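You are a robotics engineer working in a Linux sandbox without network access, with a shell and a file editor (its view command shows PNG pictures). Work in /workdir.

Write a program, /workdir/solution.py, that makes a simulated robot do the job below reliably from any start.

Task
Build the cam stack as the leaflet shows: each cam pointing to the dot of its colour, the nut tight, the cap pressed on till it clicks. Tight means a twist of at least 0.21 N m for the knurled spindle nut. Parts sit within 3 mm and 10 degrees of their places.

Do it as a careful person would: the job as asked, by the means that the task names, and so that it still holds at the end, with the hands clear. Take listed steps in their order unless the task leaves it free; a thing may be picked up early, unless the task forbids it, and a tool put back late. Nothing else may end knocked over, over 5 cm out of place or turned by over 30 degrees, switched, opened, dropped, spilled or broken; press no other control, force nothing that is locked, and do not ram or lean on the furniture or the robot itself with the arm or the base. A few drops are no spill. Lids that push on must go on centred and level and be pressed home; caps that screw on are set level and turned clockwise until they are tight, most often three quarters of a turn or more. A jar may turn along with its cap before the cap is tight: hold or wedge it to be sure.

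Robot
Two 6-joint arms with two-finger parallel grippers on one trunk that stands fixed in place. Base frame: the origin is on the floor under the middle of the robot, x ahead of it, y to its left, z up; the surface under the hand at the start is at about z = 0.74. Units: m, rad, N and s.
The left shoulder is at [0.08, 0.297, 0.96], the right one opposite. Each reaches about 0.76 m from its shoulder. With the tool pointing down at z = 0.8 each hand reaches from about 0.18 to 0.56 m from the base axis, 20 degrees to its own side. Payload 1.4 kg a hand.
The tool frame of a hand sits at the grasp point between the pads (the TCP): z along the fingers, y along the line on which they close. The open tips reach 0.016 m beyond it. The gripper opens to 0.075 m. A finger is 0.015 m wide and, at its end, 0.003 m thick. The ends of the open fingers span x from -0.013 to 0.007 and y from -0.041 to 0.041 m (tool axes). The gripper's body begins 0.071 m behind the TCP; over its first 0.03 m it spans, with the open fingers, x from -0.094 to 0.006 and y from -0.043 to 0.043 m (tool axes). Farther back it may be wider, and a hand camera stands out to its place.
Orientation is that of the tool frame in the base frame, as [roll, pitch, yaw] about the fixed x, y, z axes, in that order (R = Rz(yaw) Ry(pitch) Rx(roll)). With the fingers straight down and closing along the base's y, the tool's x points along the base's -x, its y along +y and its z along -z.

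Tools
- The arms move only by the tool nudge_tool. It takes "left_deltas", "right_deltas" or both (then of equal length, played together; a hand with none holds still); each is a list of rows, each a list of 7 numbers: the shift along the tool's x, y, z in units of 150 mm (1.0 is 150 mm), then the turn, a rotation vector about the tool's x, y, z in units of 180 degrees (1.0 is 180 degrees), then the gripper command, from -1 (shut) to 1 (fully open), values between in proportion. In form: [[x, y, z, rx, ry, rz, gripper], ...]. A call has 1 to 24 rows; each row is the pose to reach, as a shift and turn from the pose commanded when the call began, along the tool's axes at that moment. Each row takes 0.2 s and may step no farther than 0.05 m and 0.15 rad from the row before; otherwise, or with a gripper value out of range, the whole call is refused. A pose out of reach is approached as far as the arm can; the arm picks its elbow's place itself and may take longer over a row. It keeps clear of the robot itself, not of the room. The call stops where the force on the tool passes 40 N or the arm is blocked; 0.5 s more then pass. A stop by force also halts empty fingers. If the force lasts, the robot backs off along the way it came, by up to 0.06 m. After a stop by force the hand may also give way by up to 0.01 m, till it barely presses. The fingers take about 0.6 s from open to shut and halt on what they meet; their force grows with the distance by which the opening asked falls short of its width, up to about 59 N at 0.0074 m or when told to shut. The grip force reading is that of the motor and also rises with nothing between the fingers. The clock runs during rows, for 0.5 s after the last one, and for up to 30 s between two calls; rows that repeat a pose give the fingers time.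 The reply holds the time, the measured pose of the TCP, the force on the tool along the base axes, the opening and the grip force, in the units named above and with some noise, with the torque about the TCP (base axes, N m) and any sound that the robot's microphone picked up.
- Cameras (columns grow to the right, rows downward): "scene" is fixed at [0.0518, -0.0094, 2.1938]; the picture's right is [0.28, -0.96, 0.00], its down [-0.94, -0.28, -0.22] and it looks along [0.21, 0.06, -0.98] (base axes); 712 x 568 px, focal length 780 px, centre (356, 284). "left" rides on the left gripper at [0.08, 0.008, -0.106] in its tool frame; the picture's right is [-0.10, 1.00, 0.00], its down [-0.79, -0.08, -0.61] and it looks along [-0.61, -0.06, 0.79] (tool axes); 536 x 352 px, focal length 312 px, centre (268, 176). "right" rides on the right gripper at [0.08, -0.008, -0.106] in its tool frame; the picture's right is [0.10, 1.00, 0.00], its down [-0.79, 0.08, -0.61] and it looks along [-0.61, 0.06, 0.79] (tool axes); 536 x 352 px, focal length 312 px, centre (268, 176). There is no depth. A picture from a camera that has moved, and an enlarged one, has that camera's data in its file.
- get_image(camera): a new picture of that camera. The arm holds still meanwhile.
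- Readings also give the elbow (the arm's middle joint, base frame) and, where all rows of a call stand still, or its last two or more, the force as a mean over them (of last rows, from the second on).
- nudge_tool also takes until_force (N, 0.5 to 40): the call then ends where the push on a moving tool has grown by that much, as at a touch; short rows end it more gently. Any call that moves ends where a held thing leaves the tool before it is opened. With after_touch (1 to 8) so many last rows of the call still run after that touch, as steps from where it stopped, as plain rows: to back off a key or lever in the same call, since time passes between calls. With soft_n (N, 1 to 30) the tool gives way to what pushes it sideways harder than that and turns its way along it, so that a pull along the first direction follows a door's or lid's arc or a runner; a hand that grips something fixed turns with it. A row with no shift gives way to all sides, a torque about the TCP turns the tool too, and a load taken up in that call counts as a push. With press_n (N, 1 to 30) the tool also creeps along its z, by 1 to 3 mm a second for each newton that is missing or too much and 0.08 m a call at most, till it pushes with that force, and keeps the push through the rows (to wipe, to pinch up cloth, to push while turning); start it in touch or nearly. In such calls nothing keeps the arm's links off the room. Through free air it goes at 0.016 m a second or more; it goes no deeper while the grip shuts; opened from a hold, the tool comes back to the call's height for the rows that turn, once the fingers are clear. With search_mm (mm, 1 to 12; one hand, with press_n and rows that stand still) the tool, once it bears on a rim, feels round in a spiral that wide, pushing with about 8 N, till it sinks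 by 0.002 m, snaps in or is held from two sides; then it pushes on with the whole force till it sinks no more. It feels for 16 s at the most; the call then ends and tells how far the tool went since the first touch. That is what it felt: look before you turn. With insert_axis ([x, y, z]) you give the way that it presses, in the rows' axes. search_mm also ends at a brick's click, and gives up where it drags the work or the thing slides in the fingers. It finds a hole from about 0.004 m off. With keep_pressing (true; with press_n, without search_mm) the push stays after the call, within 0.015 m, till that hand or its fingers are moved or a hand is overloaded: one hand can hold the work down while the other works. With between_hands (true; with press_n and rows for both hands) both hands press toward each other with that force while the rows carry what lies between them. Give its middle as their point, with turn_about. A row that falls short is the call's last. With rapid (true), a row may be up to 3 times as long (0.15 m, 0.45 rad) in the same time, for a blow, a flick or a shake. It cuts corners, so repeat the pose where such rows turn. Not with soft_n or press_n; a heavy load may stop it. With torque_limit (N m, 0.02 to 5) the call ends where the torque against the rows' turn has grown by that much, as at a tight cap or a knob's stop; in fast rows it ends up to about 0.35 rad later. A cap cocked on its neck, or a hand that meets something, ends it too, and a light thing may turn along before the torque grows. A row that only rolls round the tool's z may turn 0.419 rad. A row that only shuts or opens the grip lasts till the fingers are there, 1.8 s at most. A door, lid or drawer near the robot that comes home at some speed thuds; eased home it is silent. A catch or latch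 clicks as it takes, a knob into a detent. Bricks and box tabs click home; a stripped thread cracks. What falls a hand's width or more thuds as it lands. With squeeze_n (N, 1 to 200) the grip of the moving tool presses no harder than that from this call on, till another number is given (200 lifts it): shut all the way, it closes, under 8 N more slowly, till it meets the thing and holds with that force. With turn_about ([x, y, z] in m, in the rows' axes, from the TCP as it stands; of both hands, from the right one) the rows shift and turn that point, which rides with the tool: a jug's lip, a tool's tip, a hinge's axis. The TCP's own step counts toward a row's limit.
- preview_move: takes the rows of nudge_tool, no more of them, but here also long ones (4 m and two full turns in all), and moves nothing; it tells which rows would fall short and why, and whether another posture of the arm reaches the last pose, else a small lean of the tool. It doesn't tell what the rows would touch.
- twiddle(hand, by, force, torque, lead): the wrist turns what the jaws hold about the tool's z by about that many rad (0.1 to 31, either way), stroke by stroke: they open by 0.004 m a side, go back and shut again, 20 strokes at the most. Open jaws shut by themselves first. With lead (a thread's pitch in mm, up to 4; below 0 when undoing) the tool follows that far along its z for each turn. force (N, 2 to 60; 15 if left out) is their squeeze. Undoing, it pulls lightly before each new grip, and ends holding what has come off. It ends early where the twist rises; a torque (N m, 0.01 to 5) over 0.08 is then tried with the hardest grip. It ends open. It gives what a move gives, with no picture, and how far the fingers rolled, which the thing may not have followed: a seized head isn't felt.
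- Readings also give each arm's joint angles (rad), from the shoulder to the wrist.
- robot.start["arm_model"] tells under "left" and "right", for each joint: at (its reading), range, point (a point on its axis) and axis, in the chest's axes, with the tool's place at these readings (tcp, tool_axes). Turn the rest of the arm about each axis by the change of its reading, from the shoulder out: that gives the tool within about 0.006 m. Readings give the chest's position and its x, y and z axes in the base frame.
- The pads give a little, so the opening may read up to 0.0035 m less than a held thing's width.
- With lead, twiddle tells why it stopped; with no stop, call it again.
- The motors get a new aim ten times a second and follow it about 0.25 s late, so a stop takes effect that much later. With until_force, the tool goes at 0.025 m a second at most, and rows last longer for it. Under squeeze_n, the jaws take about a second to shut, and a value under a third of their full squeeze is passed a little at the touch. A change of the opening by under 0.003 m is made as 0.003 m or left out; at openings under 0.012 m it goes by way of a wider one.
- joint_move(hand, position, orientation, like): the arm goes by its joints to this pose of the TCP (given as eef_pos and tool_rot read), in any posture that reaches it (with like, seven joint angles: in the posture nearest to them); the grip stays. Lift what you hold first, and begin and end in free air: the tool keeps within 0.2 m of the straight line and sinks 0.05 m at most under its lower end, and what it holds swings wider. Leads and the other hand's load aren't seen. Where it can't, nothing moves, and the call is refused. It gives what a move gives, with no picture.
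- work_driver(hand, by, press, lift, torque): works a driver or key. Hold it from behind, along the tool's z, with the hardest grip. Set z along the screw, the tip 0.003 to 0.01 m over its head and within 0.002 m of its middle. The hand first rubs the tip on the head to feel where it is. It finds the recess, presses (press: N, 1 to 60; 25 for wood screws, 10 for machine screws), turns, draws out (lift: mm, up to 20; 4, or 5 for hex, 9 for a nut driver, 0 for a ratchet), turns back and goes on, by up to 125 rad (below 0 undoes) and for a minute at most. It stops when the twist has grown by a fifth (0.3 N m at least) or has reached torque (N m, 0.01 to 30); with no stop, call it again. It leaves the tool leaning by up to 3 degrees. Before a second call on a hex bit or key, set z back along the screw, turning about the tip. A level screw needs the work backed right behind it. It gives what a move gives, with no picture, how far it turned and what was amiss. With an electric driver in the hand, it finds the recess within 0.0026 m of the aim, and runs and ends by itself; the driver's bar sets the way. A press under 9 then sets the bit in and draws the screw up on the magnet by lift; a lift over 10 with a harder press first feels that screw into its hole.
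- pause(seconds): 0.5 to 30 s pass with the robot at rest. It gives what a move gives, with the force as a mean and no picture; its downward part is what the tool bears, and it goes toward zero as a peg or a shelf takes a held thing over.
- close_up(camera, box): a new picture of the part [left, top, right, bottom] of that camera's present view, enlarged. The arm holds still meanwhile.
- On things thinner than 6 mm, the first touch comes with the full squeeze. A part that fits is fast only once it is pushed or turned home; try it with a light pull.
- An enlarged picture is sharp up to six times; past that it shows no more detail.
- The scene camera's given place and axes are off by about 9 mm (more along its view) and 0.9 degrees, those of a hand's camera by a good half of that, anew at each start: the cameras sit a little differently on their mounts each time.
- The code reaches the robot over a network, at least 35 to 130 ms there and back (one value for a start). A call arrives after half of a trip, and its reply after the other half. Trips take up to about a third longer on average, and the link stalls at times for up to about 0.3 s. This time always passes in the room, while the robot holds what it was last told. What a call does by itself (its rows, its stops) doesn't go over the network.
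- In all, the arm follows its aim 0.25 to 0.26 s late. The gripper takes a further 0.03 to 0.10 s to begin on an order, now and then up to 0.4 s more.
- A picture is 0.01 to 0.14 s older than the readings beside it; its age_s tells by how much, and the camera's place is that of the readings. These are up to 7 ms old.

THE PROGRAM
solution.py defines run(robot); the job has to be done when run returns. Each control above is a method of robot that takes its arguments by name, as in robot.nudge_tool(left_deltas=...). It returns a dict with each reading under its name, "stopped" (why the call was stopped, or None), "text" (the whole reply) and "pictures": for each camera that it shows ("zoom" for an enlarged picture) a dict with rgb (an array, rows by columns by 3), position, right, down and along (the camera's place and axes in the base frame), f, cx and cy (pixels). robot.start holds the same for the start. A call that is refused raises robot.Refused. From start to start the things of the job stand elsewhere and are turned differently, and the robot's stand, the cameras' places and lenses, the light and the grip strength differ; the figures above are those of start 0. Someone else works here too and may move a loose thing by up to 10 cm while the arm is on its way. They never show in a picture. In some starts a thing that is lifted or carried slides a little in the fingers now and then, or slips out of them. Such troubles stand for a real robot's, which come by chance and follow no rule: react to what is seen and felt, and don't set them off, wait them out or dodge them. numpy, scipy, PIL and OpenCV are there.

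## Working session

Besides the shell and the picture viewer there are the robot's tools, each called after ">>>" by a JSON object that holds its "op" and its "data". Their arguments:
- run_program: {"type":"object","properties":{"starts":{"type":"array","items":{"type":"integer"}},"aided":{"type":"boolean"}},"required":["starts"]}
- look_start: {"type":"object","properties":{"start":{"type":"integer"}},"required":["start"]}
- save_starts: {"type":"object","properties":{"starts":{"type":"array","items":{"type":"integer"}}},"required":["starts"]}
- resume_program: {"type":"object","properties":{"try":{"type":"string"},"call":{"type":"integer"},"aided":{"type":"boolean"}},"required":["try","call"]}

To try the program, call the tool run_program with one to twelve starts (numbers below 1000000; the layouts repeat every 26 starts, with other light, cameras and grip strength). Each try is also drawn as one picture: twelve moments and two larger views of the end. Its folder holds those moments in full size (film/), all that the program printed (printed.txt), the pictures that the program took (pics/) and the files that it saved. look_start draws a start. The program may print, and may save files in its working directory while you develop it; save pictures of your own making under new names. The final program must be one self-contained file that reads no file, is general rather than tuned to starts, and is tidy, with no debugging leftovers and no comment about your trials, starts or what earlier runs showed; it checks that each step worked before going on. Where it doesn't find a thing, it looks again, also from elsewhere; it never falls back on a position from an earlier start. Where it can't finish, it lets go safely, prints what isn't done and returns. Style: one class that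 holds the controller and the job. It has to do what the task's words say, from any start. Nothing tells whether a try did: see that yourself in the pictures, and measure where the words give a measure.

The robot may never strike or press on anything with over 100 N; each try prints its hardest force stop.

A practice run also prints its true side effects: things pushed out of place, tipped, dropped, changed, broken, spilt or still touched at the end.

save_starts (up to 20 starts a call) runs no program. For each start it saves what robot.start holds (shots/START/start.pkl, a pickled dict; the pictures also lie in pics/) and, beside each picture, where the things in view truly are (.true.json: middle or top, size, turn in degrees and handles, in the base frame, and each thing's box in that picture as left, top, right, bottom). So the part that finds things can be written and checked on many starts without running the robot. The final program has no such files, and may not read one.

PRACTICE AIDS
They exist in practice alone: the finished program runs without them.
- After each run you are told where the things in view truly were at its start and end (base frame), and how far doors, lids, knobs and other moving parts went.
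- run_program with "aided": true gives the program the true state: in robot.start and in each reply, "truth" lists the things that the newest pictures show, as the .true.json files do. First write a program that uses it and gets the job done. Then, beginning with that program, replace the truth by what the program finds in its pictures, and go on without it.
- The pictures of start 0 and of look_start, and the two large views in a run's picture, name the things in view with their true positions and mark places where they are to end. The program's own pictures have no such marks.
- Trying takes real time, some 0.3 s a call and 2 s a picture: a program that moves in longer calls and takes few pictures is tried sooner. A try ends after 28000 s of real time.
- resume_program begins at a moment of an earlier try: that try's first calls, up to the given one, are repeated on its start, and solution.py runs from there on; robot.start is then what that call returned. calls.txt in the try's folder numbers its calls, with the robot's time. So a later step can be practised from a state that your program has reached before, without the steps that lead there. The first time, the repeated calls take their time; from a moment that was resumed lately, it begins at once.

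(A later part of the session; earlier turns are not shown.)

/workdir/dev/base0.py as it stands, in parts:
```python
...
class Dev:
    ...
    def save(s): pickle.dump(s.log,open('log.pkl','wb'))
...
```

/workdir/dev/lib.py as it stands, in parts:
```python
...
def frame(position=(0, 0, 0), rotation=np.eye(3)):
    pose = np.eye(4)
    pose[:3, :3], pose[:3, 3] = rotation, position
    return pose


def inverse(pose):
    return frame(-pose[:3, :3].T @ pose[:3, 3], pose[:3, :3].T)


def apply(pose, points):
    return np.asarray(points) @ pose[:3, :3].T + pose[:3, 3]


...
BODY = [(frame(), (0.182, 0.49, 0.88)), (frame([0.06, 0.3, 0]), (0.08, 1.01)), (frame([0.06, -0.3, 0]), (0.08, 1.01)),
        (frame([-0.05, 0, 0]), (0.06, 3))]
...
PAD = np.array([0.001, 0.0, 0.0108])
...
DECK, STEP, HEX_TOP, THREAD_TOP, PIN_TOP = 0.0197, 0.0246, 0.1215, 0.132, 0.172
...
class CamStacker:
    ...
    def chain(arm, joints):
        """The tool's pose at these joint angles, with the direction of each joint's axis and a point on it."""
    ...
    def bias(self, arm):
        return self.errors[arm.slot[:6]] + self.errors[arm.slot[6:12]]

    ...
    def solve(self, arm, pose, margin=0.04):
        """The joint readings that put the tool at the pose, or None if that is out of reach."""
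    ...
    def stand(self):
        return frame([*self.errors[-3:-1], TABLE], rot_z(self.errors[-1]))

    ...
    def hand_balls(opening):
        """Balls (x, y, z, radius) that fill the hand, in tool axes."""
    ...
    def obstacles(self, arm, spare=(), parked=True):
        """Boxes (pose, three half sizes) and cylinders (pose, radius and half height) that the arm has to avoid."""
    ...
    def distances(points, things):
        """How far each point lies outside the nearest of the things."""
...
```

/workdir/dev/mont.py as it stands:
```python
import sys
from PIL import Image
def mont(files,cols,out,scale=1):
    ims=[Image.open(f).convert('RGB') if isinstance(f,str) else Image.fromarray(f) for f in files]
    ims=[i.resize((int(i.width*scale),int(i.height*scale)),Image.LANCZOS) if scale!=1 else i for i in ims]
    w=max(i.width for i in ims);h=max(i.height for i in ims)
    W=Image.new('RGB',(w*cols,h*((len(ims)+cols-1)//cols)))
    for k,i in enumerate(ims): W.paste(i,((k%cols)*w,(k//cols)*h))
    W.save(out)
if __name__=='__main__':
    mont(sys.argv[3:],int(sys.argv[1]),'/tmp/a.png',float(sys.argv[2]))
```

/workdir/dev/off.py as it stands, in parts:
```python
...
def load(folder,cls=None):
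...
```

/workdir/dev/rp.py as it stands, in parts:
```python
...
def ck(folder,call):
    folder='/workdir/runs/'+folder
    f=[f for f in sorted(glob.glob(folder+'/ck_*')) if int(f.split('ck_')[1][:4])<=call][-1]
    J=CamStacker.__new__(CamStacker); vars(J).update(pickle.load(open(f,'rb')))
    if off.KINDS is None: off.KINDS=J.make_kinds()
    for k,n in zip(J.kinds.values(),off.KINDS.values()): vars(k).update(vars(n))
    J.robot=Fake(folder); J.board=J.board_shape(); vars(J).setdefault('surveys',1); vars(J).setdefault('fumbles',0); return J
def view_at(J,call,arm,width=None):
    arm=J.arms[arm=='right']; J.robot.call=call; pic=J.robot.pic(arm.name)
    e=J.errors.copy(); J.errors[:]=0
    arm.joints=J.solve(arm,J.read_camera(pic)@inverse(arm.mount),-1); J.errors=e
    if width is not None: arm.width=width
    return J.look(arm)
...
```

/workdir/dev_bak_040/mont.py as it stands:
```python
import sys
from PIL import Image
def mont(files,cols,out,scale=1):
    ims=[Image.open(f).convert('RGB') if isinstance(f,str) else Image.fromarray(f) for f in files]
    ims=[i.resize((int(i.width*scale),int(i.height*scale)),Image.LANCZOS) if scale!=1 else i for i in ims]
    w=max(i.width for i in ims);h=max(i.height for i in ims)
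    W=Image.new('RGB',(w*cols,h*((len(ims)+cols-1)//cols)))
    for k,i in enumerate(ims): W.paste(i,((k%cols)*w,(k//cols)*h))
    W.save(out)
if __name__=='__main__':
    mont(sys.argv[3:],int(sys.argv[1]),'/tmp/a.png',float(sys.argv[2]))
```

```bash
cd /workdir/dev && cat g.py
```

```text
    # ------------------------------------------------------- keeping clear of things

    @staticmethod
    def hand_balls(opening):
        """Balls (x, y, z, radius) that fill the hand, in tool axes."""
        balls = []
        for z, back, thick in FIN:
            radius = thick / 2
            count = int((7 - back - thick) / max(thick, 3)) + 2
            balls += [[x, side * (opening / MM / 2 + radius), z, radius]
                      for x in np.linspace(back + radius, 7 - radius, count) for side in (1, -1)]
        balls += [[x, y, -82, 22] for x in (-76, -55, -34, -13) for y in (-26, 0, 26)]
        balls += [[-44, 0, z, 40] for z in (-125, -160, -195)] + [[80, 0, -106, 20], [45, 0, -115, 15]]
        return np.array(balls) * MM

    def obstacles(self, arm, spare=(), parked=True):
        """Boxes (pose, three half sizes) and cylinders (pose, radius and half height) that the arm has to avoid."""
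        if self.bare is None:
            return [(frame([0.55, 0, TABLE]), (0.2, 1, PIN_TOP + 0.01)), (frame([0, 0, TABLE]), (1, 1, 0.05))] + BODY
        things = [(frame([0, 0, TABLE - 1]), (2, 2, 1))] + [(board, BOARD + [0.0025, 0.0025, 0]) for board in self.boards] + BODY
        other = self.arms[arm is self.arms[0]]
        things.append(((self.rest(other) if parked else self.tool(other)) @ frame([-0.02, 0, -0.1]), (0.11, 0.12)))
        bodies = [(part.kind, part.pose) for part in self.parts if not any(part is other for other in spare)]
        if 'stand' not in spare:
            things += [(self.stand, size) for size in ((STAND_RADIUS, DECK), (0.008, HEX_TOP), (0.005, PIN_TOP))]
            bodies += [(kind, self.stand @ seat) for kind, seat in self.stacked]
        for kind, pose in bodies:
            things.append((pose, (kind.radius, kind.half)))
            if kind.keyed:
                things.append((pose @ frame([0.02, 0, 0]), (0.011, kind.half)))
        return things

    @staticmethod
    def distances(points, things):
        """How far each point lies outside the nearest of the things."""
        nearest = np.full(points.shape[:-1], np.inf)
        for pose, size in things:
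            local = np.abs(apply(inverse(pose), points))
            if len(size) == 2:
                local = np.stack([np.hypot(local[..., 0], local[..., 1]), local[..., 2]], axis=-1)
            beyond = local - size
            nearest = np.minimum(nearest, np.linalg.norm(np.maximum(beyond, 0), axis=-1) + np.minimum(beyond.max(axis=-1), 0))
        return nearest

    def clearance(self, arm, path, things, opening=None, loaded=True):
        """The room around the hand, its load and the forearm at each of the joint positions."""
        balls = self.hand_balls(arm.opening if opening is None else opening)
        if loaded and arm.held is not None:
            shape = arm.held.kind.shape
            balls = np.vstack([balls, np.c_[apply(arm.held.grasp, shape.points[::23]), np.zeros(len(shape.points[::23]))]])
        points = []
        for joints in path:
            pose, _, links = self.chain(arm, joints + self.bias(arm))
            points.append(np.vstack([apply(pose, balls[:, :3]), np.linspace(links[2], links[3], 5), links[4]]))
        return (self.distances(np.array(points), things) - np.r_[balls[:, 3], [0.055] * 6]).min(axis=1)

    def travel(self, arm, goal):
        """Goes to the joint position through free air, by way of raised positions where the direct way is too close."""
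        things = self.obstacles(arm, parked=False)
        ends = self.clearance(arm, [arm.joints, goal], things)
        routes = [np.array([arm.joints, arm.joints + first, goal + last, goal]) for first in LIFTS for last in LIFTS]
        routes = [route for route in routes if min(self.room(arm, joints) for joints in route[1:3]) > -0.01]
        best, most = None, -np.inf
        for route in sorted(routes, key=lambda route: np.linalg.norm(np.diff(route, axis=0) * LEVERS, axis=1).sum()):
            path = np.vstack([np.linspace(a, b, int(np.linalg.norm((b - a) * LEVERS) / 0.015) + 2)[1:] for a, b in zip(route, route[1:])])
            away = np.linalg.norm((path[:, None] - route[[0, -1]]) * LEVERS, axis=2)
            wanted = np.minimum((ends - 0.003 + 0.15 * away).min(axis=1), 0.035)
            spare = (self.clearance(arm, path, things) - wanted).min()
            if spare > most:
                best, most = path, spare
            if spare >= 0:
                break
        if most < -0.012:
            raise Trouble('the %s arm has no free way' % arm.name)
        if not self.follow(arm, best):
            raise Trouble('the %s arm was stopped on its way' % arm.name)

    @staticmethod
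    def rest(arm):
        return frame(REST * [1, arm.sign, 1], DOWN)

    def park(self, arm):
        rest = self.solve(arm, self.rest(arm))
        if np.abs(rest - arm.joints).max() > 0.15:
            self.travel(arm, rest)

    def take_turn(self, arm):
        """Clears the way for this arm and makes it the working one."""
        self.park(self.arms[arm is self.arms[0]])
        self.hand = arm

    # ---------------------------------------------------------------- looking about

    def face(self, arm, point, distance, swing=0.0):
        """Moves the camera to where it shows the point above the fingers. Tells whether there is such a place."""
        lens = self.lens(arm)
        ahead = lens[:3, 3] + np.outer(distance * np.array([1, 1.15, 1.3, 1.5]), lens[:3, :3] @ unit(np.array([0, -0.28, 1])))
        azimuth = heading(point - SHOULDER * [1, arm.sign, 1]) + swing
        options = []
        for k, turn, tilt in itertools.product(range(4), np.arange(-40, 41, 20) * DEG, np.arange(-16, 50, 8) * DEG):
            rotation = aimed(azimuth + turn, tilt)
            joints = self.solve(arm, frame(point - rotation @ ahead[k], rotation), 0.1)
            if joints is not None:
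                options.append((0.2 * k + abs(turn) + abs(tilt) + self.strain(arm, joints), joints))
        things = self.obstacles(arm)
        for _, joints in sorted(options, key=lambda option: option[0]):
            if self.clearance(arm, [joints], things)[0] > 0.03:
                self.travel(arm, joints)
                return True
        return False

    def scan(self, arm):
        """Pictures of all of the table that the arm can reach, from other sides at each survey."""
        self.take_turn(arm)
        arm.opening, views = OPEN if arm.held is None else arm.opening, []
        for reach, bearing in SCAN:
            point = SHOULDER * [1, arm.sign, 0] + TABLE * UP + rot_z(arm.sign * bearing * DEG) @ [reach, 0, 0]
            if self.face(arm, point, 0.34, (0, 40, -40)[self.surveys % 3] * DEG):
                views.append(self.look(arm))
        return views

    def see_stand(self, arm):
        """Measures the stand from where the hand is, searching the whole view if it has been moved."""
        return self.track_stand(self.look_at_stand(arm, self.stand)) or self.sight_stand(arm)

    def study_stand(self, arm, views):
        """Finds the stand in the views and looks at it from three sides, which shows the arm's errors."""
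        sightings = [found for found in map(self.spot_stand, views) if found is not None]
        if not sightings:
            return False
        place, seen = max(sightings, key=lambda found: found.score * found.seen).pose[:3, 3], 0
        for swing in (0, 60 * DEG, -60 * DEG):
            if self.face(arm, place + 0.03 * UP, 0.3, swing) and (self.see_stand(arm) if seen or self.surveys else self.sight_stand(arm)):
                place, seen = self.stand[:3, 3], seen + 1
        return seen >= 2

    def survey(self):
        """Finds the stand, the boards and all loose parts."""
        views, found = [], False
        for arm in self.arms:
            own = self.scan(arm)
            if self.bare is None:
                self.calibrate_camera(arm, own)
            views += own
            found |= self.study_stand(arm, views)
        if not found:
            raise Trouble('the stand is not to be seen')
        views = [self.refresh(view) for view in views]
        self.map_table(views)
        self.list_parts(views)
        self.surveys += 1

    # ------------------------------------------------------------------ planning

    def seat(self):
        """The kind of the next part and where it belongs on the stand."""
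        name = ORDER[len(self.stacked)]
        kind = self.kinds['cam' if name in DOTS else name]
        height = kind.half + (PIN_TOP - CAP_DEPTH if name == 'cap' else STEP + sum(2 * below.half for below, _ in self.stacked))
        return kind, frame(height * UP, rot_z(60 * DEG * DOTS.index(name) if kind.keyed else 0))

    @staticmethod
    def face_up(kind, grasp):
        """The grasp, with a part that has two like faces taken to show its upper one to the hand."""
        return grasp @ frame(rotation=rot_x(np.pi)) if kind.flips and grasp[2, 2] > 0 else grasp

    @staticmethod
    def pinched(grasp):
        """Whether the fingers close on a part's faces and not across its diameter."""
        return abs(grasp[1, 2]) > 0.7

    def contact(self, kind, turn):
        """The line on a part that the pads should cover with the tool turned so against it, and the part's width there."""
        if self.pinched(turn.T):
            return np.outer(np.linspace(0.009, 0.002, 10) - kind.radius, turn[:, 2]), 2 * kind.half
        return np.outer(np.linspace(*kind.band, 10), UP), 2 * kind.radius

    @staticmethod
    def cover(line):
        """The share of a line, given in tool axes, that lies well within the pads."""
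        x, z = line[..., 0], line[..., 2]
        inside = np.minimum(np.minimum(FINGER[5, 2] - z, 0.6 * (FINGER[4, 0] - x)), 0.7 * (x - z + 0.0205))
        return np.clip(inside / 0.002, 0, 1).mean(axis=-1)

    @staticmethod
    def slant(grasp):
        """How far the fingers point outward from straight down while the part that they hold is level."""
        return np.arctan2(-grasp[0, 2], -grasp[2, 2])

    def strain(self, arm, joints):
        """A cost that grows toward the ends of the joints' ranges and with the stretch of the arm."""
        if joints is None:
            return np.inf
        return np.sum(0.03 / np.minimum(joints - arm.limits[:, 0], arm.limits[:, 1] - joints)) + 0.06 * (self.stretch(joints) ** 2 - 1)

    def over_stand(self, grasp, yaw, height):
        """The tool's pose that holds a part on the spindle's axis."""
        return self.stand @ frame(height * UP, rot_z(yaw)) @ inverse(grasp)

    def lowest(self, grasp):
        """How far down the spindle the next part can be guided before the pin meets the gripper's body."""
        return max(self.seat()[1][2, 3], PIN_TOP - (grasp[2, 3] + 0.056) / max(-grasp[2, 2], 0.7))

    def plan_place(self, arm, grasp, margin=0.09):
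        """The cost of bringing the next part onto the spindle in this grasp, and the best yaw for it."""
        kind, seat = self.seat()
        grasp = self.face_up(kind, grasp)
        slant, best = self.slant(grasp), (np.inf, None)
        if not -20 * DEG < slant < 42 * DEG or abs(grasp[1, 2]) > 0.35:
            return best
        ahead = heading(self.stand[:3, 3] - SHOULDER * [1, arm.sign, 1]) - self.errors[-1] - heading(grasp[1, :3]) + np.pi / 2
        for yaw in [heading(seat[:3, 0])] if kind.keyed else ahead + np.array([0, -35, 35]) * DEG:
            heights = (PIN_TOP + kind.half + HOVER, self.lowest(grasp))
            cost = max(self.strain(arm, self.solve(arm, self.over_stand(grasp, yaw, height), margin)) for height in heights)
            best = min(best, (cost + (slant / (35 * DEG)) ** 2, yaw), key=lambda option: option[0])
        return best

    def resting(self, kind, pose):
        """The pose that a part let go on the table falls into, and the cost of that fall and of the regrasps it leaves."""
        axis = pose[:3, 2]
        rests = [(UP, 0, 55), (-UP, 0, 55)] if kind.flips else [(UP, 0, 35), (unit(axis * [1, 1, 0] + 1e-9), 1, 22), (-UP, 2, 35)]
        cost, way = min(((REGRASP * more + 2 * (angle_between(axis, way) / (limit * DEG)) ** 4, way) for way, more, limit in rests),
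                        key=lambda option: option[0])
        rest = frame(pose[:3, 3], turn_onto(axis, way) @ pose[:3, :3])
        return raised(rest, TABLE - apply(rest, kind.shape.points[::7])[:, 2].min()), cost

    def detour(self, kind, grasp):
        """What it costs to set a part down from this grasp and pick it up again."""
        if self.pinched(grasp):
            return REGRASP + 0.7
        slant = self.slant(grasp)
        rests = [(0, 0, 55), (180, 0, 55)] if kind.flips else [(0, 0, 35), (90, 1, 22), (-90, 1, 22), (180, 2, 35)]
        return REGRASP + min(REGRASP * more + 2 * (max(abs(wrap(slant - (turn + 8) * DEG)) / DEG - 36, 0) / limit) ** 2 for turn, more, limit in rests)

    @staticmethod
    def backed(pose, distance):
        """The tool drawn back and up from the pose, in the plane of its fingers."""
        return frame(pose[:3, 3] + distance * unit(UP - pose[2, 1] * pose[:3, 1] - pose[:3, 2]), pose[:3, :3])

    def snug(self, arm, part, turn):
        """The best place for the tool, turned so against the part, where the pads cover its side and the hand is clear."""
        band, span = self.contact(part.kind, turn)
        opening = span + GAPE
        cover = self.cover(SEATS[:, None] + (band - band.mean(axis=0)) @ turn)
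        places = apply(part.pose, band.mean(axis=0) - SEATS @ turn.T)
        rotation, balls = part.pose[:3, :3] @ turn, self.hand_balls(opening)
        things = self.obstacles(arm, [part])
        near = [thing for thing in things if self.distances(places[0], [thing]) < 0.15]
        room = (self.distances(places[:, None] + balls[:, :3] @ rotation.T, near) - balls[:, 3]).min(axis=1)
        costs = 2 * (1 - cover) + np.linalg.norm(SEATS - PAD, axis=1) / 0.02 + 0.3 * (0.0015 / np.maximum(room, 1e-5)) ** 2
        k = np.argmin(np.where(cover > 0.45, costs, np.inf))
        pose = frame(places[k], rotation)
        path = [self.solve(arm, self.backed(pose, distance)) for distance in np.linspace(0, APPROACH, 5)]
        if room[k] < 0.0005 or any(joints is None for joints in path) or self.clearance(arm, path, things, opening, False).min() < 0:
            return None
        sight = part.pose[:3, 3] + np.outer([0.012, 0.024, 0.036], unit(apply(pose, arm.mount[:3, 3]) - part.pose[:3, 3]))
        screened = np.clip(1 - self.distances(sight, [(board, BOARD) for board in self.boards]).min() / 0.012, 0, 1)
        return Record(arm=arm, pose=pose, span=span, opening=opening, hover=path[-1], cost=costs[k] + 0.8 * screened, slide=None)

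    def change(self, arm, rotation, present):
        """What it costs to leave the posture of the present arm, if there is one."""
        if present is None:
            return 0
        return min(np.linalg.norm(spin_of(rotation @ self.tool(arm)[:3, :3].T)), 0.6) if arm is present else 1

    def plan_pick(self, part, present=None):
        """The best way to grip the part; it favours the posture that the present arm is in."""
        kind, options, worths = part.kind, [], {}
        ways = [(tilt, 0) for tilt in range(-176, 181, 4)] + [(90, 90), (90, -90)] * kind.flips
        for azimuth, (tilt, twist) in itertools.product(range(0, 360, 10), ways):
            askew = abs(np.sin(azimuth * DEG)) * (kind.keyed and not twist)
            if askew > 0.51:
                continue
            turn = aimed(azimuth * DEG, tilt * DEG) @ rot_z(twist * DEG)
            hold = frame(self.contact(kind, turn)[0].mean(axis=0) - turn @ PAD, turn)
            pose = part.pose @ hold
            if pose[2, 2] > -0.55 or pose[2, 0] > 0.68 or abs(pose[2, 1]) > 0.6:
                continue
            for arm in self.arms:
                joints = self.solve(arm, pose, 0.07)
                if joints is not None:
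                    key = arm.name, tilt, azimuth * kind.keyed
                    if key not in worths:
                        worths[key] = min(self.plan_place(arm, inverse(hold))[0], self.detour(kind, inverse(hold)))
                    cost = worths[key] + self.strain(arm, joints) + 3 * pose[2, 1] ** 2 + 0.5 * askew ** 2
                    options.append((cost + self.change(arm, pose[:3, :3], present), arm, turn))
        best = None
        for cost, arm, turn in sorted(options, key=lambda option: option[0]):
            if best is not None and cost + 0.3 > best.cost:
                break
            plan = self.snug(arm, part, turn)
            if plan is not None and (best is None or cost + plan.cost < best.cost):
                best, plan.cost = plan, cost + plan.cost
        return best

    def free_spots(self, arm, spare=()):
        """The table's cells, and how far each lies from the nearest thing or from what is not bare table."""
        under = np.linalg.norm(GRID - self.stand[:2, 3], axis=2) < STAND_RADIUS + 0.012
        self.bare |= under
        bare = cv2.morphologyEx(self.bare.astype(np.uint8), cv2.MORPH_CLOSE, np.ones((13, 13)))
        cells = np.dstack([GRID, np.full(GRID.shape[:2], TABLE + 0.006)])
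        return cv2.distanceTransform(bare, cv2.DIST_L2, 5) * CELL, self.distances(cells, self.obstacles(arm, spare)[1:])

    def plan_nudge(self, part, present):
        """A way to slide a part that cannot be gripped into the open, with the shut fingertips in its hole or on its top."""
        centre, options = part.pose[:3, 3], []
        top = min(apply(part.pose, part.kind.shape.points)[:, 2].max(), centre[2] + part.kind.half / max(abs(part.pose[2, 2]), 0.1))
        near = np.abs(np.linalg.norm(GRID - centre[:2], axis=2) - NUDGE) < CELL
        for arm in self.arms:
            handy = np.abs(np.linalg.norm(GRID - SHOULDER[:2] * [1, arm.sign], axis=2) - 0.35)
            slide = np.r_[GRID[near][(np.minimum(*self.free_spots(arm, [part])) - 0.2 * handy)[near].argmax()] - centre[:2], 0]
            things = self.obstacles(arm, [part])
            for azimuth, tilt in itertools.product(np.arange(0, 360, 20) * DEG, np.arange(0, 46, 15) * DEG):
                rotation = aimed(azimuth, tilt)
                pose = frame([*centre[:2], top - 0.005] - rotation @ TIP, rotation)
                end = frame(pose[:3, 3] + slide, rotation)
                path = [self.solve(arm, stop, 0.07) for stop in (self.backed(pose, APPROACH), pose, end, self.backed(end, APPROACH))]
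                if all(joints is not None for joints in path):
                    room = min(self.clearance(arm, path, things[1:], 0).min(), self.clearance(arm, path[:1], things, 0.03)[0])
                    cost = self.strain(arm, path[1]) + 2 * tilt + 0.003 / max(room, 1e-4) + self.change(arm, rotation, present)
                    if room > 0.001:
                        options.append(Record(arm=arm, pose=pose, opening=0.03, hover=path[0], cost=cost, slide=slide))
        return min(options, key=lambda plan: plan.cost, default=None)

    def plan_stage(self, arm):
        """Where and how to set the held part down so that it can be picked up better: the tool's pose and the part's."""
        kind, grasp = arm.held.kind, arm.held.grasp
        shoulder = SHOULDER[:2] * [1, arm.sign]
        costs = ((np.linalg.norm(GRID - shoulder, axis=2) - 0.3) / 0.1) ** 2 + (0.06 / np.maximum(np.minimum(*self.free_spots(arm)), 1e-3)) ** 4
        costs += 0.5 * np.linalg.norm(GRID - self.stand[:2, 3], axis=2)
        options, things = [], self.obstacles(arm)
        balls = self.hand_balls(arm.held.span + GAPE)
        leans = [(0, 45), (0, -45)] if self.pinched(grasp) else [(tilt, 0) for tilt in range(-42, 55, 3)]
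        for _ in range(3):
            spot, rent = GRID.reshape(-1, 2)[costs.argmin()], costs.min()
            costs[np.linalg.norm(GRID - spot, axis=2) < 0.08] = np.inf
            for swing, (tilt, roll) in itertools.product(np.arange(-90, 91, 30) * DEG, np.radians(leans)):
                rotation = aimed(heading(spot - shoulder) + swing, tilt, roll)
                bottom = (apply(grasp, kind.shape.points[::7]) @ rotation[2]).min()
                drop = max(bottom - (balls[:, :3] @ rotation[2] - balls[:, 3]).min(), 0)
                pose = frame([*(spot - rotation[:2] @ grasp[:3, 3]), TABLE + 0.0015 + drop - bottom], rotation)
                path = [self.solve(arm, raised(pose, height), 0.07) for height in (0, APPROACH / 2, APPROACH)]
                if all(joints is not None for joints in path):
                    rest, cost = self.resting(kind, pose @ grasp)
                    cost += 0.3 * rent + (drop / 0.004) ** 2 + self.strain(arm, path[0]) + angle_between(rest[:3, 2], (pose @ grasp)[:3, 2])
                    options.append((cost, pose, rest, path))
        best, tried = None, 0
        for cost, pose, rest, path in sorted(options, key=lambda option: option[0]):
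            if tried == 6 or best is not None and cost + 2.5 > best[0]:
                break
            if self.clearance(arm, path, things, arm.held.span + GAPE, False).min() > 0.001:
                again, tried = self.plan_pick(Record(kind=kind, pose=rest)), tried + 1
                if again is not None and (best is None or cost + again.cost < best[0]):
                    best = cost + again.cost, pose, rest
        if best is None:
            raise Trouble('there is no place to set the %s down' % kind.name)
        return best[1:]

    def plan_drag(self):
        """Where the stand should be for both hands to reach over it, as near as a straight slide can bring it."""
        here = self.stand[:2, 3]
        edge, room = self.free_spots(self.arms[0], ['stand'])
        reach = [np.maximum(np.linalg.norm(GRID - SHOULDER[:2] * [1, arm.sign], axis=2) - 0.425, 0) for arm in self.arms]
        costs = (reach[0] / 0.03) ** 2 + (reach[1] / 0.045) ** 2 + np.linalg.norm(GRID - here, axis=2) + (np.maximum(0.36 - GRID[..., 0], 0) / 0.02) ** 2
        costs += (0.02 / np.maximum(room - STAND_RADIUS, 0.005)) ** 2 + np.where(edge > STAND_RADIUS + 0.006, 0, 100)
        start = np.rint((here - GRID[0, 0]) / CELL).astype(int)
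        for cell in np.transpose(np.unravel_index(np.argsort(costs, axis=None), costs.shape)):
            if costs[tuple(cell)] > costs[tuple(start)] - 0.6 or np.linalg.norm(cell - start) * CELL < 0.02:
                return None
            way = tuple(np.rint(np.linspace(start, cell, 30)).astype(int).T)
            if room[way].min() >= min(STAND_RADIUS + 0.012, room[tuple(start)] - 0.002):
                return GRID[tuple(cell)]

    def plan_tow(self, goal, only=None):
        """The arm, and its poses at both ends, that hold the spindle lowest down while it slides to the goal."""
        options, way = [], np.r_[goal - self.stand[:2, 3], 0]
        way += TOW_LAG * unit(way)
        for arm, swing, tilt in itertools.product([only] if only else self.arms, np.arange(0, 360, 30) * DEG, np.arange(35, 66, 5) * DEG):
            rotation, things = aimed(self.errors[-1] + swing, tilt), self.obstacles(arm)
            for height in np.arange(0.04, 0.11, 0.005):
                start = frame(self.stand[:3, 3] + height * UP - rotation @ [-0.004, 0, 0.002], rotation)
                end = frame(start[:3, 3] + way, rotation)
                entry = frame(start[:3, 3] - 0.05 * unit(rotation[:, 2] * [1, 1, 0]), rotation)
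                path = [self.solve(arm, pose, 0.08) for pose in (start, entry, end, end @ inverse(start) @ entry)]
                if any(joints is None for joints in path):
                    break
                if min(self.clearance(arm, path[:2], things, 0.045).min(),
                       self.clearance(arm, [*np.linspace(path[0], path[2], 6), path[3]], self.obstacles(arm, ['stand']), 0.045).min() - 0.008) > 0.004:
                    askew = np.abs(np.cross(rotation[:, 2], unit(way))[2])
                    options.append((height / 0.02 + askew + max(self.strain(arm, joints) for joints in path), arm, entry, start, end))
                    break
        if not options:
            raise Trouble('the stand is out of reach')
        return min(options, key=lambda option: option[0])[1:]
```

```bash
cd /workdir/runs/041_start15 && python3 ../../dev/mont.py 3 1.0 film/04_228s.png d0112_ident.jpg d0115_refit.jpg d0123_ident.jpg d0129_ident.jpg d0136_ident.jpg; cat ../../dev/consts.py; cat ../../dev/m1.py
```

```text
# The arm: links in m, and how far friction holds each joint behind its aim, in rad.
SHOULDER = np.array([0.06, 0.3, 0.96])
TURRET = np.array([0.02, 0.0, 0.0])
UPPER_ARM = np.array([0.0, 0.0, 0.264])
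FOREARM = np.array([0.245, 0.0, 0.06])
WRIST = np.array([0.0, 0.0, -0.074])
HAND = np.array([0.044, 0.0, 0.1663])
STRAIGHT_ELBOW = 0.42
DEAD_BAND = np.array([8, 21, 15, 14, 9.5, 12]) * 1e-3
LEAST_STEP = np.array([3, 5, 5, 5, 3, 4]) * 1e-3
SCATTER = np.array([2, 3, 3, 2.5, 2, 2]) * 1e-3
STIFFNESS = np.array([80, 80, 80, 10, 10, 10])
PLAY = 0.003

# The robot's own body, with a margin: its trunk, its shoulders and its mast, as (pose, half sizes).
BODY = [(frame(), (0.182, 0.49, 0.88)), (frame([0.06, 0.3, 0]), (0.08, 1.01)), (frame([0.06, -0.3, 0]), (0.08, 1.01)),
        (frame([-0.05, 0, 0]), (0.06, 3))]

# Travel: how far each joint moves the hand, ways to raise it, its resting place, and where it looks (reach, bearing).
LEVERS = np.array([0.45, 0.45, 0.35, 0.25, 0.18, 0.1])
LIFTS = np.array([[0, -back, fold, pitch, 0, 0] for back, fold, pitch in (
    (0, 0, 0), (0.2, 0, 0), (0.45, 0, 0), (0.25, 0, 0.25), (0.5, 0, 0.3), (0.6, 0.3, 0.1), (1.0, 0.4, 0.1), (0.1, -0.25, 0.2))])
REST = np.array([0.24, 0.44, 0.99])
SCAN = ((0.22, 25), (0.34, 20), (0.45, 15), (0.56, 10), (0.58, -20), (0.47, -25), (0.36, -32), (0.25, -35))

# The gripper, in tool axes: a finger's outline as the hand camera sees it, its cross-sections in mm
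# (z, back edge, thickness), and the middle of its tip.
OPEN = 0.075
FINGER = np.array([[7.2, 18.5, -39], [7.2, 13.1, -26], [7.2, 7.6, -13], [7.2, 5.3, -1], [7, 2.7, 14.3], [5.7, 2.1, 16.3],
                   [5.7, 0.3, 16.3], [-4.3, 0.3, 16.3], [-13.3, 0.3, 7], [-19.5, 0.3, -1], [-26.1, 0.3, -13],
                   [-33.9, 0.3, -26]]) * MM
FIN = ((15, -5.6, 2.5), (12, -8.5, 3), (9, -11.4, 3.6), (5.5, -14.8, 4.2), (1.5, -18.6, 5), (-3.5, -23.2, 5.8),
       (-9, -28, 7), (-16, -34, 9), (-25, -42, 12.5), (-36, -58, 17), (-48, -92, 21))
PAD = np.array([0.001, 0.0, 0.0108])
TIP = np.array([0.0007, 0.0, 0.0163])

# The kit: heights on the stand above its foot, its dots counter-clockwise, and the leaflet's order.
TABLE = 0.74
BOARD = np.array([0.13, 0.1, 0.009])
STAND_RADIUS = 0.0535
DECK, STEP, HEX_TOP, THREAD_TOP, PIN_TOP = 0.0197, 0.0246, 0.1215, 0.132, 0.172
CAP_DEPTH = 0.016
DOTS = ('yellow', 'white', 'orange', 'green', 'blue', 'red')
DOT_PLACES = np.array([[0.0426 * np.cos(k * 60 * DEG), 0.0426 * np.sin(k * 60 * DEG), DECK] for k in range(6)])
ORDER = ('red', 'ring', 'white', 'ring', 'green', 'ring', 'yellow', 'ring', 'blue', 'ring', 'orange', 'nut', 'sleeve', 'cap')

# Where each kind of part can come to rest short of its place.
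LEDGES = dict(cam=HEX_TOP, ring=HEX_TOP, nut=THREAD_TOP, sleeve=PIN_TOP - 0.001, cap=PIN_TOP - 0.002)

# The nut: its thread, half a stroke of the hand, the twist aimed at, and the push that keeps the stand from turning.
PITCH = 0.0015
SWING = 65 * DEG
TWIST = 0.31
HOLD_DOWN = 12

HUES = dict(red=-22 * DEG, orange=2 * DEG, yellow=26 * DEG, green=102 * DEG, blue=180 * DEG)
TABLE_TINT = np.array([0.03, 0.17])

# The map of the table, and how far a first guess of a part's pose is trusted.
CELL = 0.004
GRID = np.dstack(np.mgrid[0.1:0.9:CELL, -0.72:0.72:CELL])
ROUGH_PRIOR = np.diag([0.008 ** -2] * 3 + [0.3 ** -2] * 3)
WAYS = np.array([np.cos(np.arange(12) * 15 * DEG), np.sin(np.arange(12) * 15 * DEG)])
FIT_NOISE = np.array([0.0004] * 3 + [0.003] * 3)

# Grasps: places on the pads for the middle of a part, the play of the open fingers, the length of the last straight
# move to a part and to the pin, and what it costs to set a part down and pick it up again.
SEATS = np.array([[x, 0, z] for x in np.arange(-5, 6, 2) for z in np.arange(7, 15.1, 0.5)]) * MM
GAPE = 0.012
APPROACH = 0.055
HOVER = 0.014
REGRASP = 4.0

# How far the towed stand falls short of the hand's aim, and how far a part is slid to get at it.
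TOW_LAG = 0.01
NUDGE = 0.035

# Where a part catches on the spindle: the shifts along the tool's x and y, and the turns, with which to try again.
RETRIES = np.array([(0, 0, 0), (0, 0, 0), (1.3, 0, 2), (-1.3, 0, -2), (0, 1.2, -2), (0, -1.2, 2), (2.6, 0, 0), (-2.6, 0, 0)]) * [MM, MM, DEG]

# When to give up: after so many setbacks in all, or so many moves on one step of the leaflet.
SETBACKS = 30
MOVES = 40

Trouble = RuntimeError


    # -------------------------------------------------------------- kinematics

    def make_arm(self, name, sign, first):
        start = self.robot.start
        limits = np.delete(start['arm_model'][name]['range'], 2, axis=0)
        limits[2, 0] = STRAIGHT_ELBOW
        arm = Record(name=name, sign=sign, limits=limits, slot=first + np.arange(18), opening=OPEN, held=None, push=0, lean=0,
                     camera=self.make_view(start['pictures'][name], None), cast=np.zeros(2),
                     mount=inverse(self.read_tool(start, name)) @ self.read_camera(start['pictures'][name]))
        self.read(arm, start)
        arm.aim = arm.joints.copy()
        return arm

    @staticmethod
    def read_tool(reply, name):
        return frame(reply[name + '_eef_pos'], Rotation.from_euler('xyz', reply[name + '_tool_rot']).as_matrix())

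    @staticmethod
    def read_camera(picture):
        left, _, right = np.linalg.svd(np.c_[picture['right'], picture['down'], picture['along']])
        return frame(picture['position'], left @ right)

    def read(self, arm, reply):
        arm.joints = np.delete(reply[arm.name + '_joint angles'], 2)
        arm.width = reply[arm.name + '_gripper_width']
        self.sharpen(arm, self.read_tool(reply, arm.name))

    def sharpen(self, arm, tool):
        """Brings the joint readings into line with a finer reading of the tool's pose."""
        weights = np.array([5, 5, 5, 1, 1, 1])
        pose, axes, points = self.chain(arm, arm.joints)
        rates = self.rates(axes, points, pose[:3, 3]) * weights[:, None]
        arm.joints = arm.joints + np.linalg.solve(rates.T @ rates + 0.003 * np.eye(6), rates.T @ (gap(tool, pose) * weights))

    @staticmethod
    def chain(arm, joints):
        """The tool's pose at these joint angles, with the direction of each joint's axis and a point on it."""
        side = arm.sign
        turret = rot_z(-side * joints[0])
        upper = turret @ rot_y(joints[1])
        fore = upper @ rot_y(joints[2] - np.pi / 2)
        wrist = fore @ rot_y(joints[3] - np.pi / 2)
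        palm = wrist @ rot_x(side * (joints[4] - np.pi / 2))
        tool = palm @ rot_z(side * joints[5]) @ DOWN
        points = np.cumsum([SHOULDER * [1, side, 1], turret @ TURRET, upper @ UPPER_ARM, fore @ FOREARM, wrist @ WRIST, np.zeros(3)], axis=0)
        axes = np.array([-side * UP, turret[:, 1], turret[:, 1], turret[:, 1], side * wrist[:, 0], side * palm[:, 2]])
        return frame(points[-1] + tool @ HAND, tool), axes, points

    @staticmethod
    def rates(axes, points, place):
        """How a frame at the place shifts and turns for a turn about each axis."""
        return np.r_[np.cross(axes, place - points).T, axes.T]

    def bias(self, arm):
        return self.errors[arm.slot[:6]] + self.errors[arm.slot[6:12]]

    def tool(self, arm, joints=None):
        """The tool's true pose, as far as the arm's errors are known."""
        return self.chain(arm, (arm.joints if joints is None else joints) + self.bias(arm))[0]

    def lens(self, arm):
        """The camera's true pose in the tool frame."""
        return moved(arm.mount, self.errors[arm.slot[12:]])

    def solve(self, arm, pose, margin=0.04):
        """The joint readings that put the tool at the pose, or None if that is out of reach."""
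        side = arm.sign
        centre = pose[:3, 3] - pose[:3, :3] @ HAND - SHOULDER * [1, side, 1]
        heading = np.arctan2(centre[1], centre[0])
        turn = rot_z(-heading) @ pose[:3, :3] @ DOWN
        pitch = np.arctan2(turn[0, 2], turn[2, 2])
        ahead, _, above = rot_z(-heading) @ centre - rot_y(pitch) @ WRIST - TURRET
        upper, fore = UPPER_ARM[2], np.linalg.norm(FOREARM)
        fold = (ahead ** 2 + above ** 2 - upper ** 2 - fore ** 2) / (2 * upper * fore)
        if abs(fold) > 1:
            return None
        fold = np.arccos(fold)
        shoulder = np.arctan2(ahead, above) - np.arctan2(fore * np.sin(fold), upper + fore * np.cos(fold))
        elbow = fold + np.arctan2(FOREARM[2], FOREARM[0])
        joints = np.array([-side * heading, shoulder, elbow, pitch + np.pi - shoulder - elbow,
                           np.pi / 2 - side * np.arcsin(np.clip(turn[1, 2], -1, 1)), side * np.arctan2(turn[1, 0], turn[1, 1])])
        joints -= self.bias(arm)
        return joints if self.room(arm, joints) > margin else None

    @staticmethod
    def stretch(joints):
        """Grows from 1 as the elbow straightens; there the hand strays from its readings, the more so the faster it goes."""
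        return 1 / np.sin(np.clip(joints[2] - np.arctan2(FOREARM[2], FOREARM[0]), 0.1, np.pi / 2))

    @staticmethod
    def room(arm, joints):
        return min((joints - arm.limits[:, 0]).min(), (arm.limits[:, 1] - joints).min())

    # ------------------------------------------------------------------ motion

    def command(self, control, **arguments):
        reply = getattr(self.robot, control)(**arguments)
        for arm in self.arms:
            self.read(arm, reply)
        self.sounds += ''.join(line for line in reply['text'].splitlines() if line.startswith('heard'))
        return reply

    def drive(self, arm, aims, **options):
        """Sends joint aims to the motors, one to a row. Tells whether they all ran."""
        steps, last = [], arm.aim
        for aim in aims:
            step = gap(self.chain(arm, aim)[0], self.chain(arm, last)[0])
            count = int(max(np.linalg.norm(step[:3]) / 0.045, np.linalg.norm(step[3:]) / 0.135)) + 1
            steps.extend(np.linspace(last, aim, count + 1)[1:])
            last = aim
        for batch in np.array_split(steps, (len(steps) + 21) // 22):
            back = inverse(self.chain(arm, arm.aim)[0])
            shifts = [back @ self.chain(arm, aim)[0] for aim in batch]
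            rows = [[*(s[:3, 3] / 0.15).tolist(), *(spin_of(s[:3, :3]) / np.pi).tolist(), float(2 * arm.opening / OPEN - 1)] for s in shifts]
            self.reply = self.command('nudge_tool', **{arm.name + '_deltas': rows}, **options)
            if self.reply['stopped'] or 'out of reach' in self.reply['text'] and np.abs(arm.joints - batch[-1]).max() > 0.05:
                arm.aim, arm.push = arm.joints.copy(), 0
                return False
            arm.aim = batch[-1]
        return True

    def follow(self, arm, path, pace=0.035, free=True, **options):
        """Goes through the joint positions; each aim leads its joint by what friction holds that joint back."""
        path = np.vstack([arm.joints, path])
        poses = [self.chain(arm, joints)[0] for joints in path]
        steps = np.array([gap(b, a) for a, b in zip(poses, poses[1:])])
        effort = np.maximum(np.linalg.norm(steps[:, :3], axis=1), np.linalg.norm(steps[:, 3:], axis=1) * 0.27) / pace
        along = np.r_[0, np.cumsum(np.maximum(effort, np.abs(np.diff(self.stretch(path.T))) / 0.12) + 1e-9)]
        count = int(along[-1] + 2.5)
        speed = np.minimum(np.minimum(np.arange(count) + 1, count - np.arange(count)) * 0.4 - 0.1, 1)
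        lag = arm.aim - arm.joints - self.flex(arm, arm.joints, arm.push)
        held, aims, way, lead = path[0].copy(), [], np.zeros(6), np.zeros(6)
        for mark in np.cumsum(speed) / speed.sum() * along[-1]:
            joints = np.array([np.interp(mark, along, column) for column in path.T])
            moving = np.abs(joints - held) > np.where((joints - held) * way > 0, 0, 0.4 * LEAST_STEP)
            turning = moving & ((joints - held) * way <= 0)
            taut = free & (way == 0) & (np.abs(lag * np.sign(joints - held) / DEAD_BAND - 1.3) < 0.6)
            way[moving], held[moving] = np.sign(joints - held)[moving], joints[moving]
            lead[turning] = np.where(taut, lag, way * DEAD_BAND)[turning]
            aims.append(held + lead + self.flex(arm, held, arm.push))
        done = self.drive(arm, aims + aims[-1:], **options)
        self.loosen(arm, np.abs(path[-1] - path[0]).max())
        if done and free and not arm.push:
            arm.aim = arm.aim + 0.4 * np.abs(way) * np.clip(arm.joints + way * DEAD_BAND - arm.aim, -0.03, 0.03)
        return done

    def flex(self, arm, joints, force):
        """How far the soft joints give while the pads push straight down with the force."""
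        pose, axes, points = self.chain(arm, joints + self.bias(arm))
        return -force * self.rates(axes, points, apply(pose, PAD))[2] / STIFFNESS

    def press(self, arm, force):
        """Eases the downward push of the hand to this force, and keeps it there."""
        change = self.flex(arm, arm.joints, force - arm.push)
        count, arm.push = int(abs(force - arm.push) / 4) + 2, force
        return self.drive(arm, arm.aim + np.outer(np.linspace(0, 1, count + 1)[1:], change))

    def line(self, arm, target, joints=None):
        """Joint positions along the straight way to the target, or None if it leaves the arm's reach."""
        start = self.tool(arm, joints)
        step = gap(target, start)
        count = int(max(np.linalg.norm(step[:3]) / 0.01, np.linalg.norm(step[3:]) / 0.05)) + 1
        path = [self.solve(arm, moved(start, step * share), 0.0) for share in np.linspace(0, 1, count + 1)[1:]]
        return None if any(joints is None for joints in path) else path

    def glide(self, arm, target, pace=0.02, **options):
        path = self.line(arm, target)
        if path is None:
            raise Trouble('a straight move leaves the reach of the %s arm' % arm.name)
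        return self.follow(arm, path, pace, **options)

    def trim(self, arm, target, point, allowed, tries=4):
        """Brings a point on the tool within the allowed errors, moving only those joints that do it most exactly."""
        for _ in range(tries):
            pose, axes, points = self.chain(arm, arm.joints + self.bias(arm))
            error = gap(target @ frame(point), pose @ frame(point)) / allowed
            if np.abs(error).max() < 1:
                return True
            rates = self.rates(axes, points, apply(pose, point)) / allowed[:, None]
            best, least = None, error @ error
            for chosen in itertools.product((0, 1), repeat=6):
                part = rates * chosen
                step = np.linalg.solve(part.T @ part + np.eye(6), part.T @ error)
                step = np.sign(step) * np.maximum(np.abs(step), LEAST_STEP) * chosen
                slack = 1 - np.clip(np.sign(step) * (arm.aim - arm.joints) / DEAD_BAND, -1, 1)
                cost = np.sum((error - rates @ step) ** 2) + np.sum((part * SCATTER * (0.7 + 0.4 * slack)) ** 2)
                if cost < least and self.room(arm, arm.joints + step) > 0.025:
                    best, least = step, cost
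            if best is None or not best.any():
                break
            self.follow(arm, [arm.joints + best], 0.01)
        return False

    def set_grip(self, arm, opening, **options):
        arm.opening = min(opening, OPEN)
        self.drive(arm, [arm.aim] * 3, **options)
```

View /tmp/a.png

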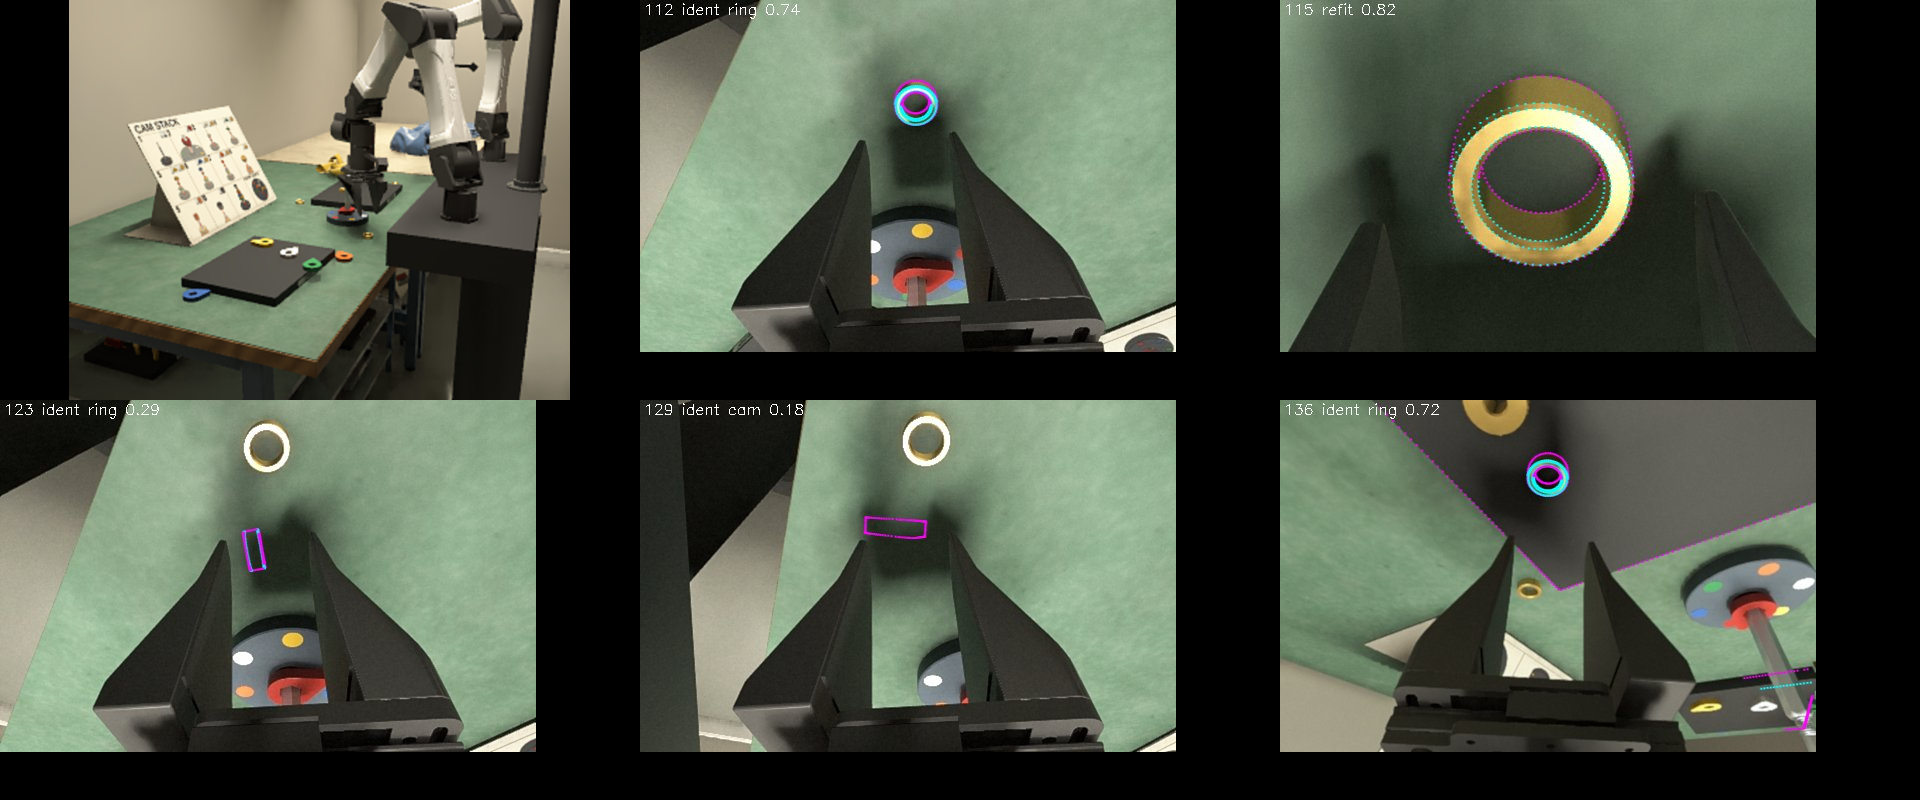

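```bash
cd /workdir/dev && cat rp.py o12.py; ls ../runs/041_start15/pics | sed -n '1,400p' | grep -E '^1[12]' ; cat ../runs/041_start15/pics/115_zoom.json 2>/dev/null | head -30
```

```text
"""replay helpers: a checkpoint with a fake robot that serves the pictures of a call"""
from off import *
from PIL import Image
import off
class Fake:
    def __init__(s,folder): s.folder=folder; s.call=None
    def pic(s,camera):
        calls=[int(l.split()[0]) for l in open(s.folder+'/calls.txt') if 'image' in l or 'close_up' in l]
        f=sorted(glob.glob(s.folder+'/pics/*.png'),key=lambda f:int(os.path.basename(f).split('_')[0]))[3:][calls.index(s.call)]
        j=json.load(open(f[:-4]+'.json')); j['rgb']=np.asarray(Image.open(f).convert('RGB')); return j
    def get_image(s,camera): return dict(pictures={camera:s.pic(camera)})
    def close_up(s,camera,box): return dict(pictures={'zoom':s.pic(camera)})
def ck(folder,call):
    folder='/workdir/runs/'+folder
    f=[f for f in sorted(glob.glob(folder+'/ck_*')) if int(f.split('ck_')[1][:4])<=call][-1]
    J=CamStacker.__new__(CamStacker); vars(J).update(pickle.load(open(f,'rb')))
    if off.KINDS is None: off.KINDS=J.make_kinds()
    for k,n in zip(J.kinds.values(),off.KINDS.values()): vars(k).update(vars(n))
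    J.robot=Fake(folder); J.board=J.board_shape(); vars(J).setdefault('surveys',1); vars(J).setdefault('fumbles',0); return J
def view_at(J,call,arm,width=None):
    arm=J.arms[arm=='right']; J.robot.call=call; pic=J.robot.pic(arm.name)
    e=J.errors.copy(); J.errors[:]=0
    arm.joints=J.solve(arm,J.read_camera(pic)@inverse(arm.mount),-1); J.errors=e
    if width is not None: arm.width=width
    return J.look(arm)
def show(ims,cols=3):
    ims=list(ims)+[np.zeros_like(ims[0])]*(-len(ims)%cols)
    Image.fromarray(np.vstack([np.hstack(ims[k:k+cols]) for k in range(0,len(ims),cols)])).save('/tmp/a.png')
exec(open('lib.py').read())
import pickle,sys,glob
np.set_printoptions(precision=3,suppress=True,linewidth=200)
def ck(f):
    J=CamStacker.__new__(CamStacker); vars(J).update(pickle.load(open(f,'rb'))); return J
if __name__=='__main__':
  for f in sys.argv[1:]:
    J=ck(f); a=J.arms[1]; print(f[-14:], J.errors[18:24], J.errors[24:30], J.errors[-3:], (J.tool(a)@a.held.grasp)[:3,3] if a.held else '')
111_left.json
111_left.png
114_zoom.json
114_zoom.png
124_zoom.json
124_zoom.png
```

```bash
cd /workdir/dev && cat > q1.py <<'E'
from rp import *
J=ck('041_start15',115); arm=J.arms[0]
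v=view_at(J,115,'left',0.036)
tool=J.tool(arm); print('tool',tool[:3,3], 'x axis',tool[:3,0], 'joints',arm.joints)
print('stand',J.stand[:3,3])
pose=frame([0.2713,0.1594,0.7446]-tool[:3,:3]@PAD+[0,0,0.001],tool[:3,:3])
j=J.solve(arm,pose); print(j)
p,ax,links=J.chain(arm,j+J.bias(arm)); print(links)
things=J.obstacles(arm)
balls=J.hand_balls(0.036)
for name,th in (('stand',[t for t in things if t[0] is J.stand]),('body',BODY)):
    d=J.distances(apply(p,balls[:,:3]),th)-balls[:,3]; print(name,'hand',d.min(),balls[d.argmin()])
    pts=np.vstack([np.linspace(links[2],links[3],5),links[4]]); print(J.distances(pts,th))
print('spindle top in tool', apply(inverse(p),apply(J.stand,[0,0,PIN_TOP])))
print('shoulder top in tool', apply(inverse(p),[0.06,0.3,1.0]))
E
python3 q1.py; grep -l "leant" ../runs/*/log.txt | head -20; grep -h "leant" ../runs/*/log.txt | sed 's/TEXT [0-9]*//' | sort | uniq -c | sort -rn | head
```

```text
tool [0.2713 0.1587 0.7787] x axis [-0.6435  0.7654  0.0017] joints [ 0.5984  0.4139  2.2058  0.4927  1.5129 -0.2736]
stand [0.3596 0.0535 0.74  ]
[ 0.5972  0.4853  2.2206  0.4065  1.5129 -0.2749]
[[0.06   0.3    0.96  ]
 [0.0762 0.2883 0.96  ]
 [0.1746 0.217  1.1944]
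 [0.3014 0.1252 0.9966]
 [0.3012 0.1254 0.9226]
 [0.3012 0.1254 0.9226]]
stand hand inf [-0.0043  0.0192  0.015   0.0013]
[inf inf inf inf inf inf]
body hand 0.019071393177658675 [ 0.08   0.    -0.106  0.02 ]
[0.1944 0.1683 0.1638 0.1825 0.1669 0.1266]
spindle top in tool [-0.1366 -0.0015 -0.1558]
shoulder top in tool [ 0.245  -0.0726 -0.2428]
../runs/041_start15/log.txt
      2    the left forearm leant on something, up to 5 N
      1    the left forearm leant on something, up to 8 N
      1    the left forearm leant on something, up to 6 N
      1    the left forearm leant on something, up to 4 N
```

```bash
cd /workdir/runs/041_start15 && python3 -c "
from PIL import Image
im=Image.open('film/04_228s.png'); print(im.size)
w,h=im.size
im.crop((int(w*.42),0,w,int(h*.72))).resize((int(w*.58*3),int(h*.72*3)),Image.LANCZOS).save('/tmp/a.png')
"; python3 -c "
import pickle,numpy as np
s=pickle.load(open('state.pkl','rb'))['start']; print(np.round(s['arm_model']['left']['range'],2))"
```

```text
(640, 400)
[[-2.58  3.02]
 [-1.54  2.06]
 [ 0.    0.  ]
 [ 0.03  3.05]
 [-1.54  1.54]
 [ 0.03  3.11]
 [-2.06  2.06]]
```

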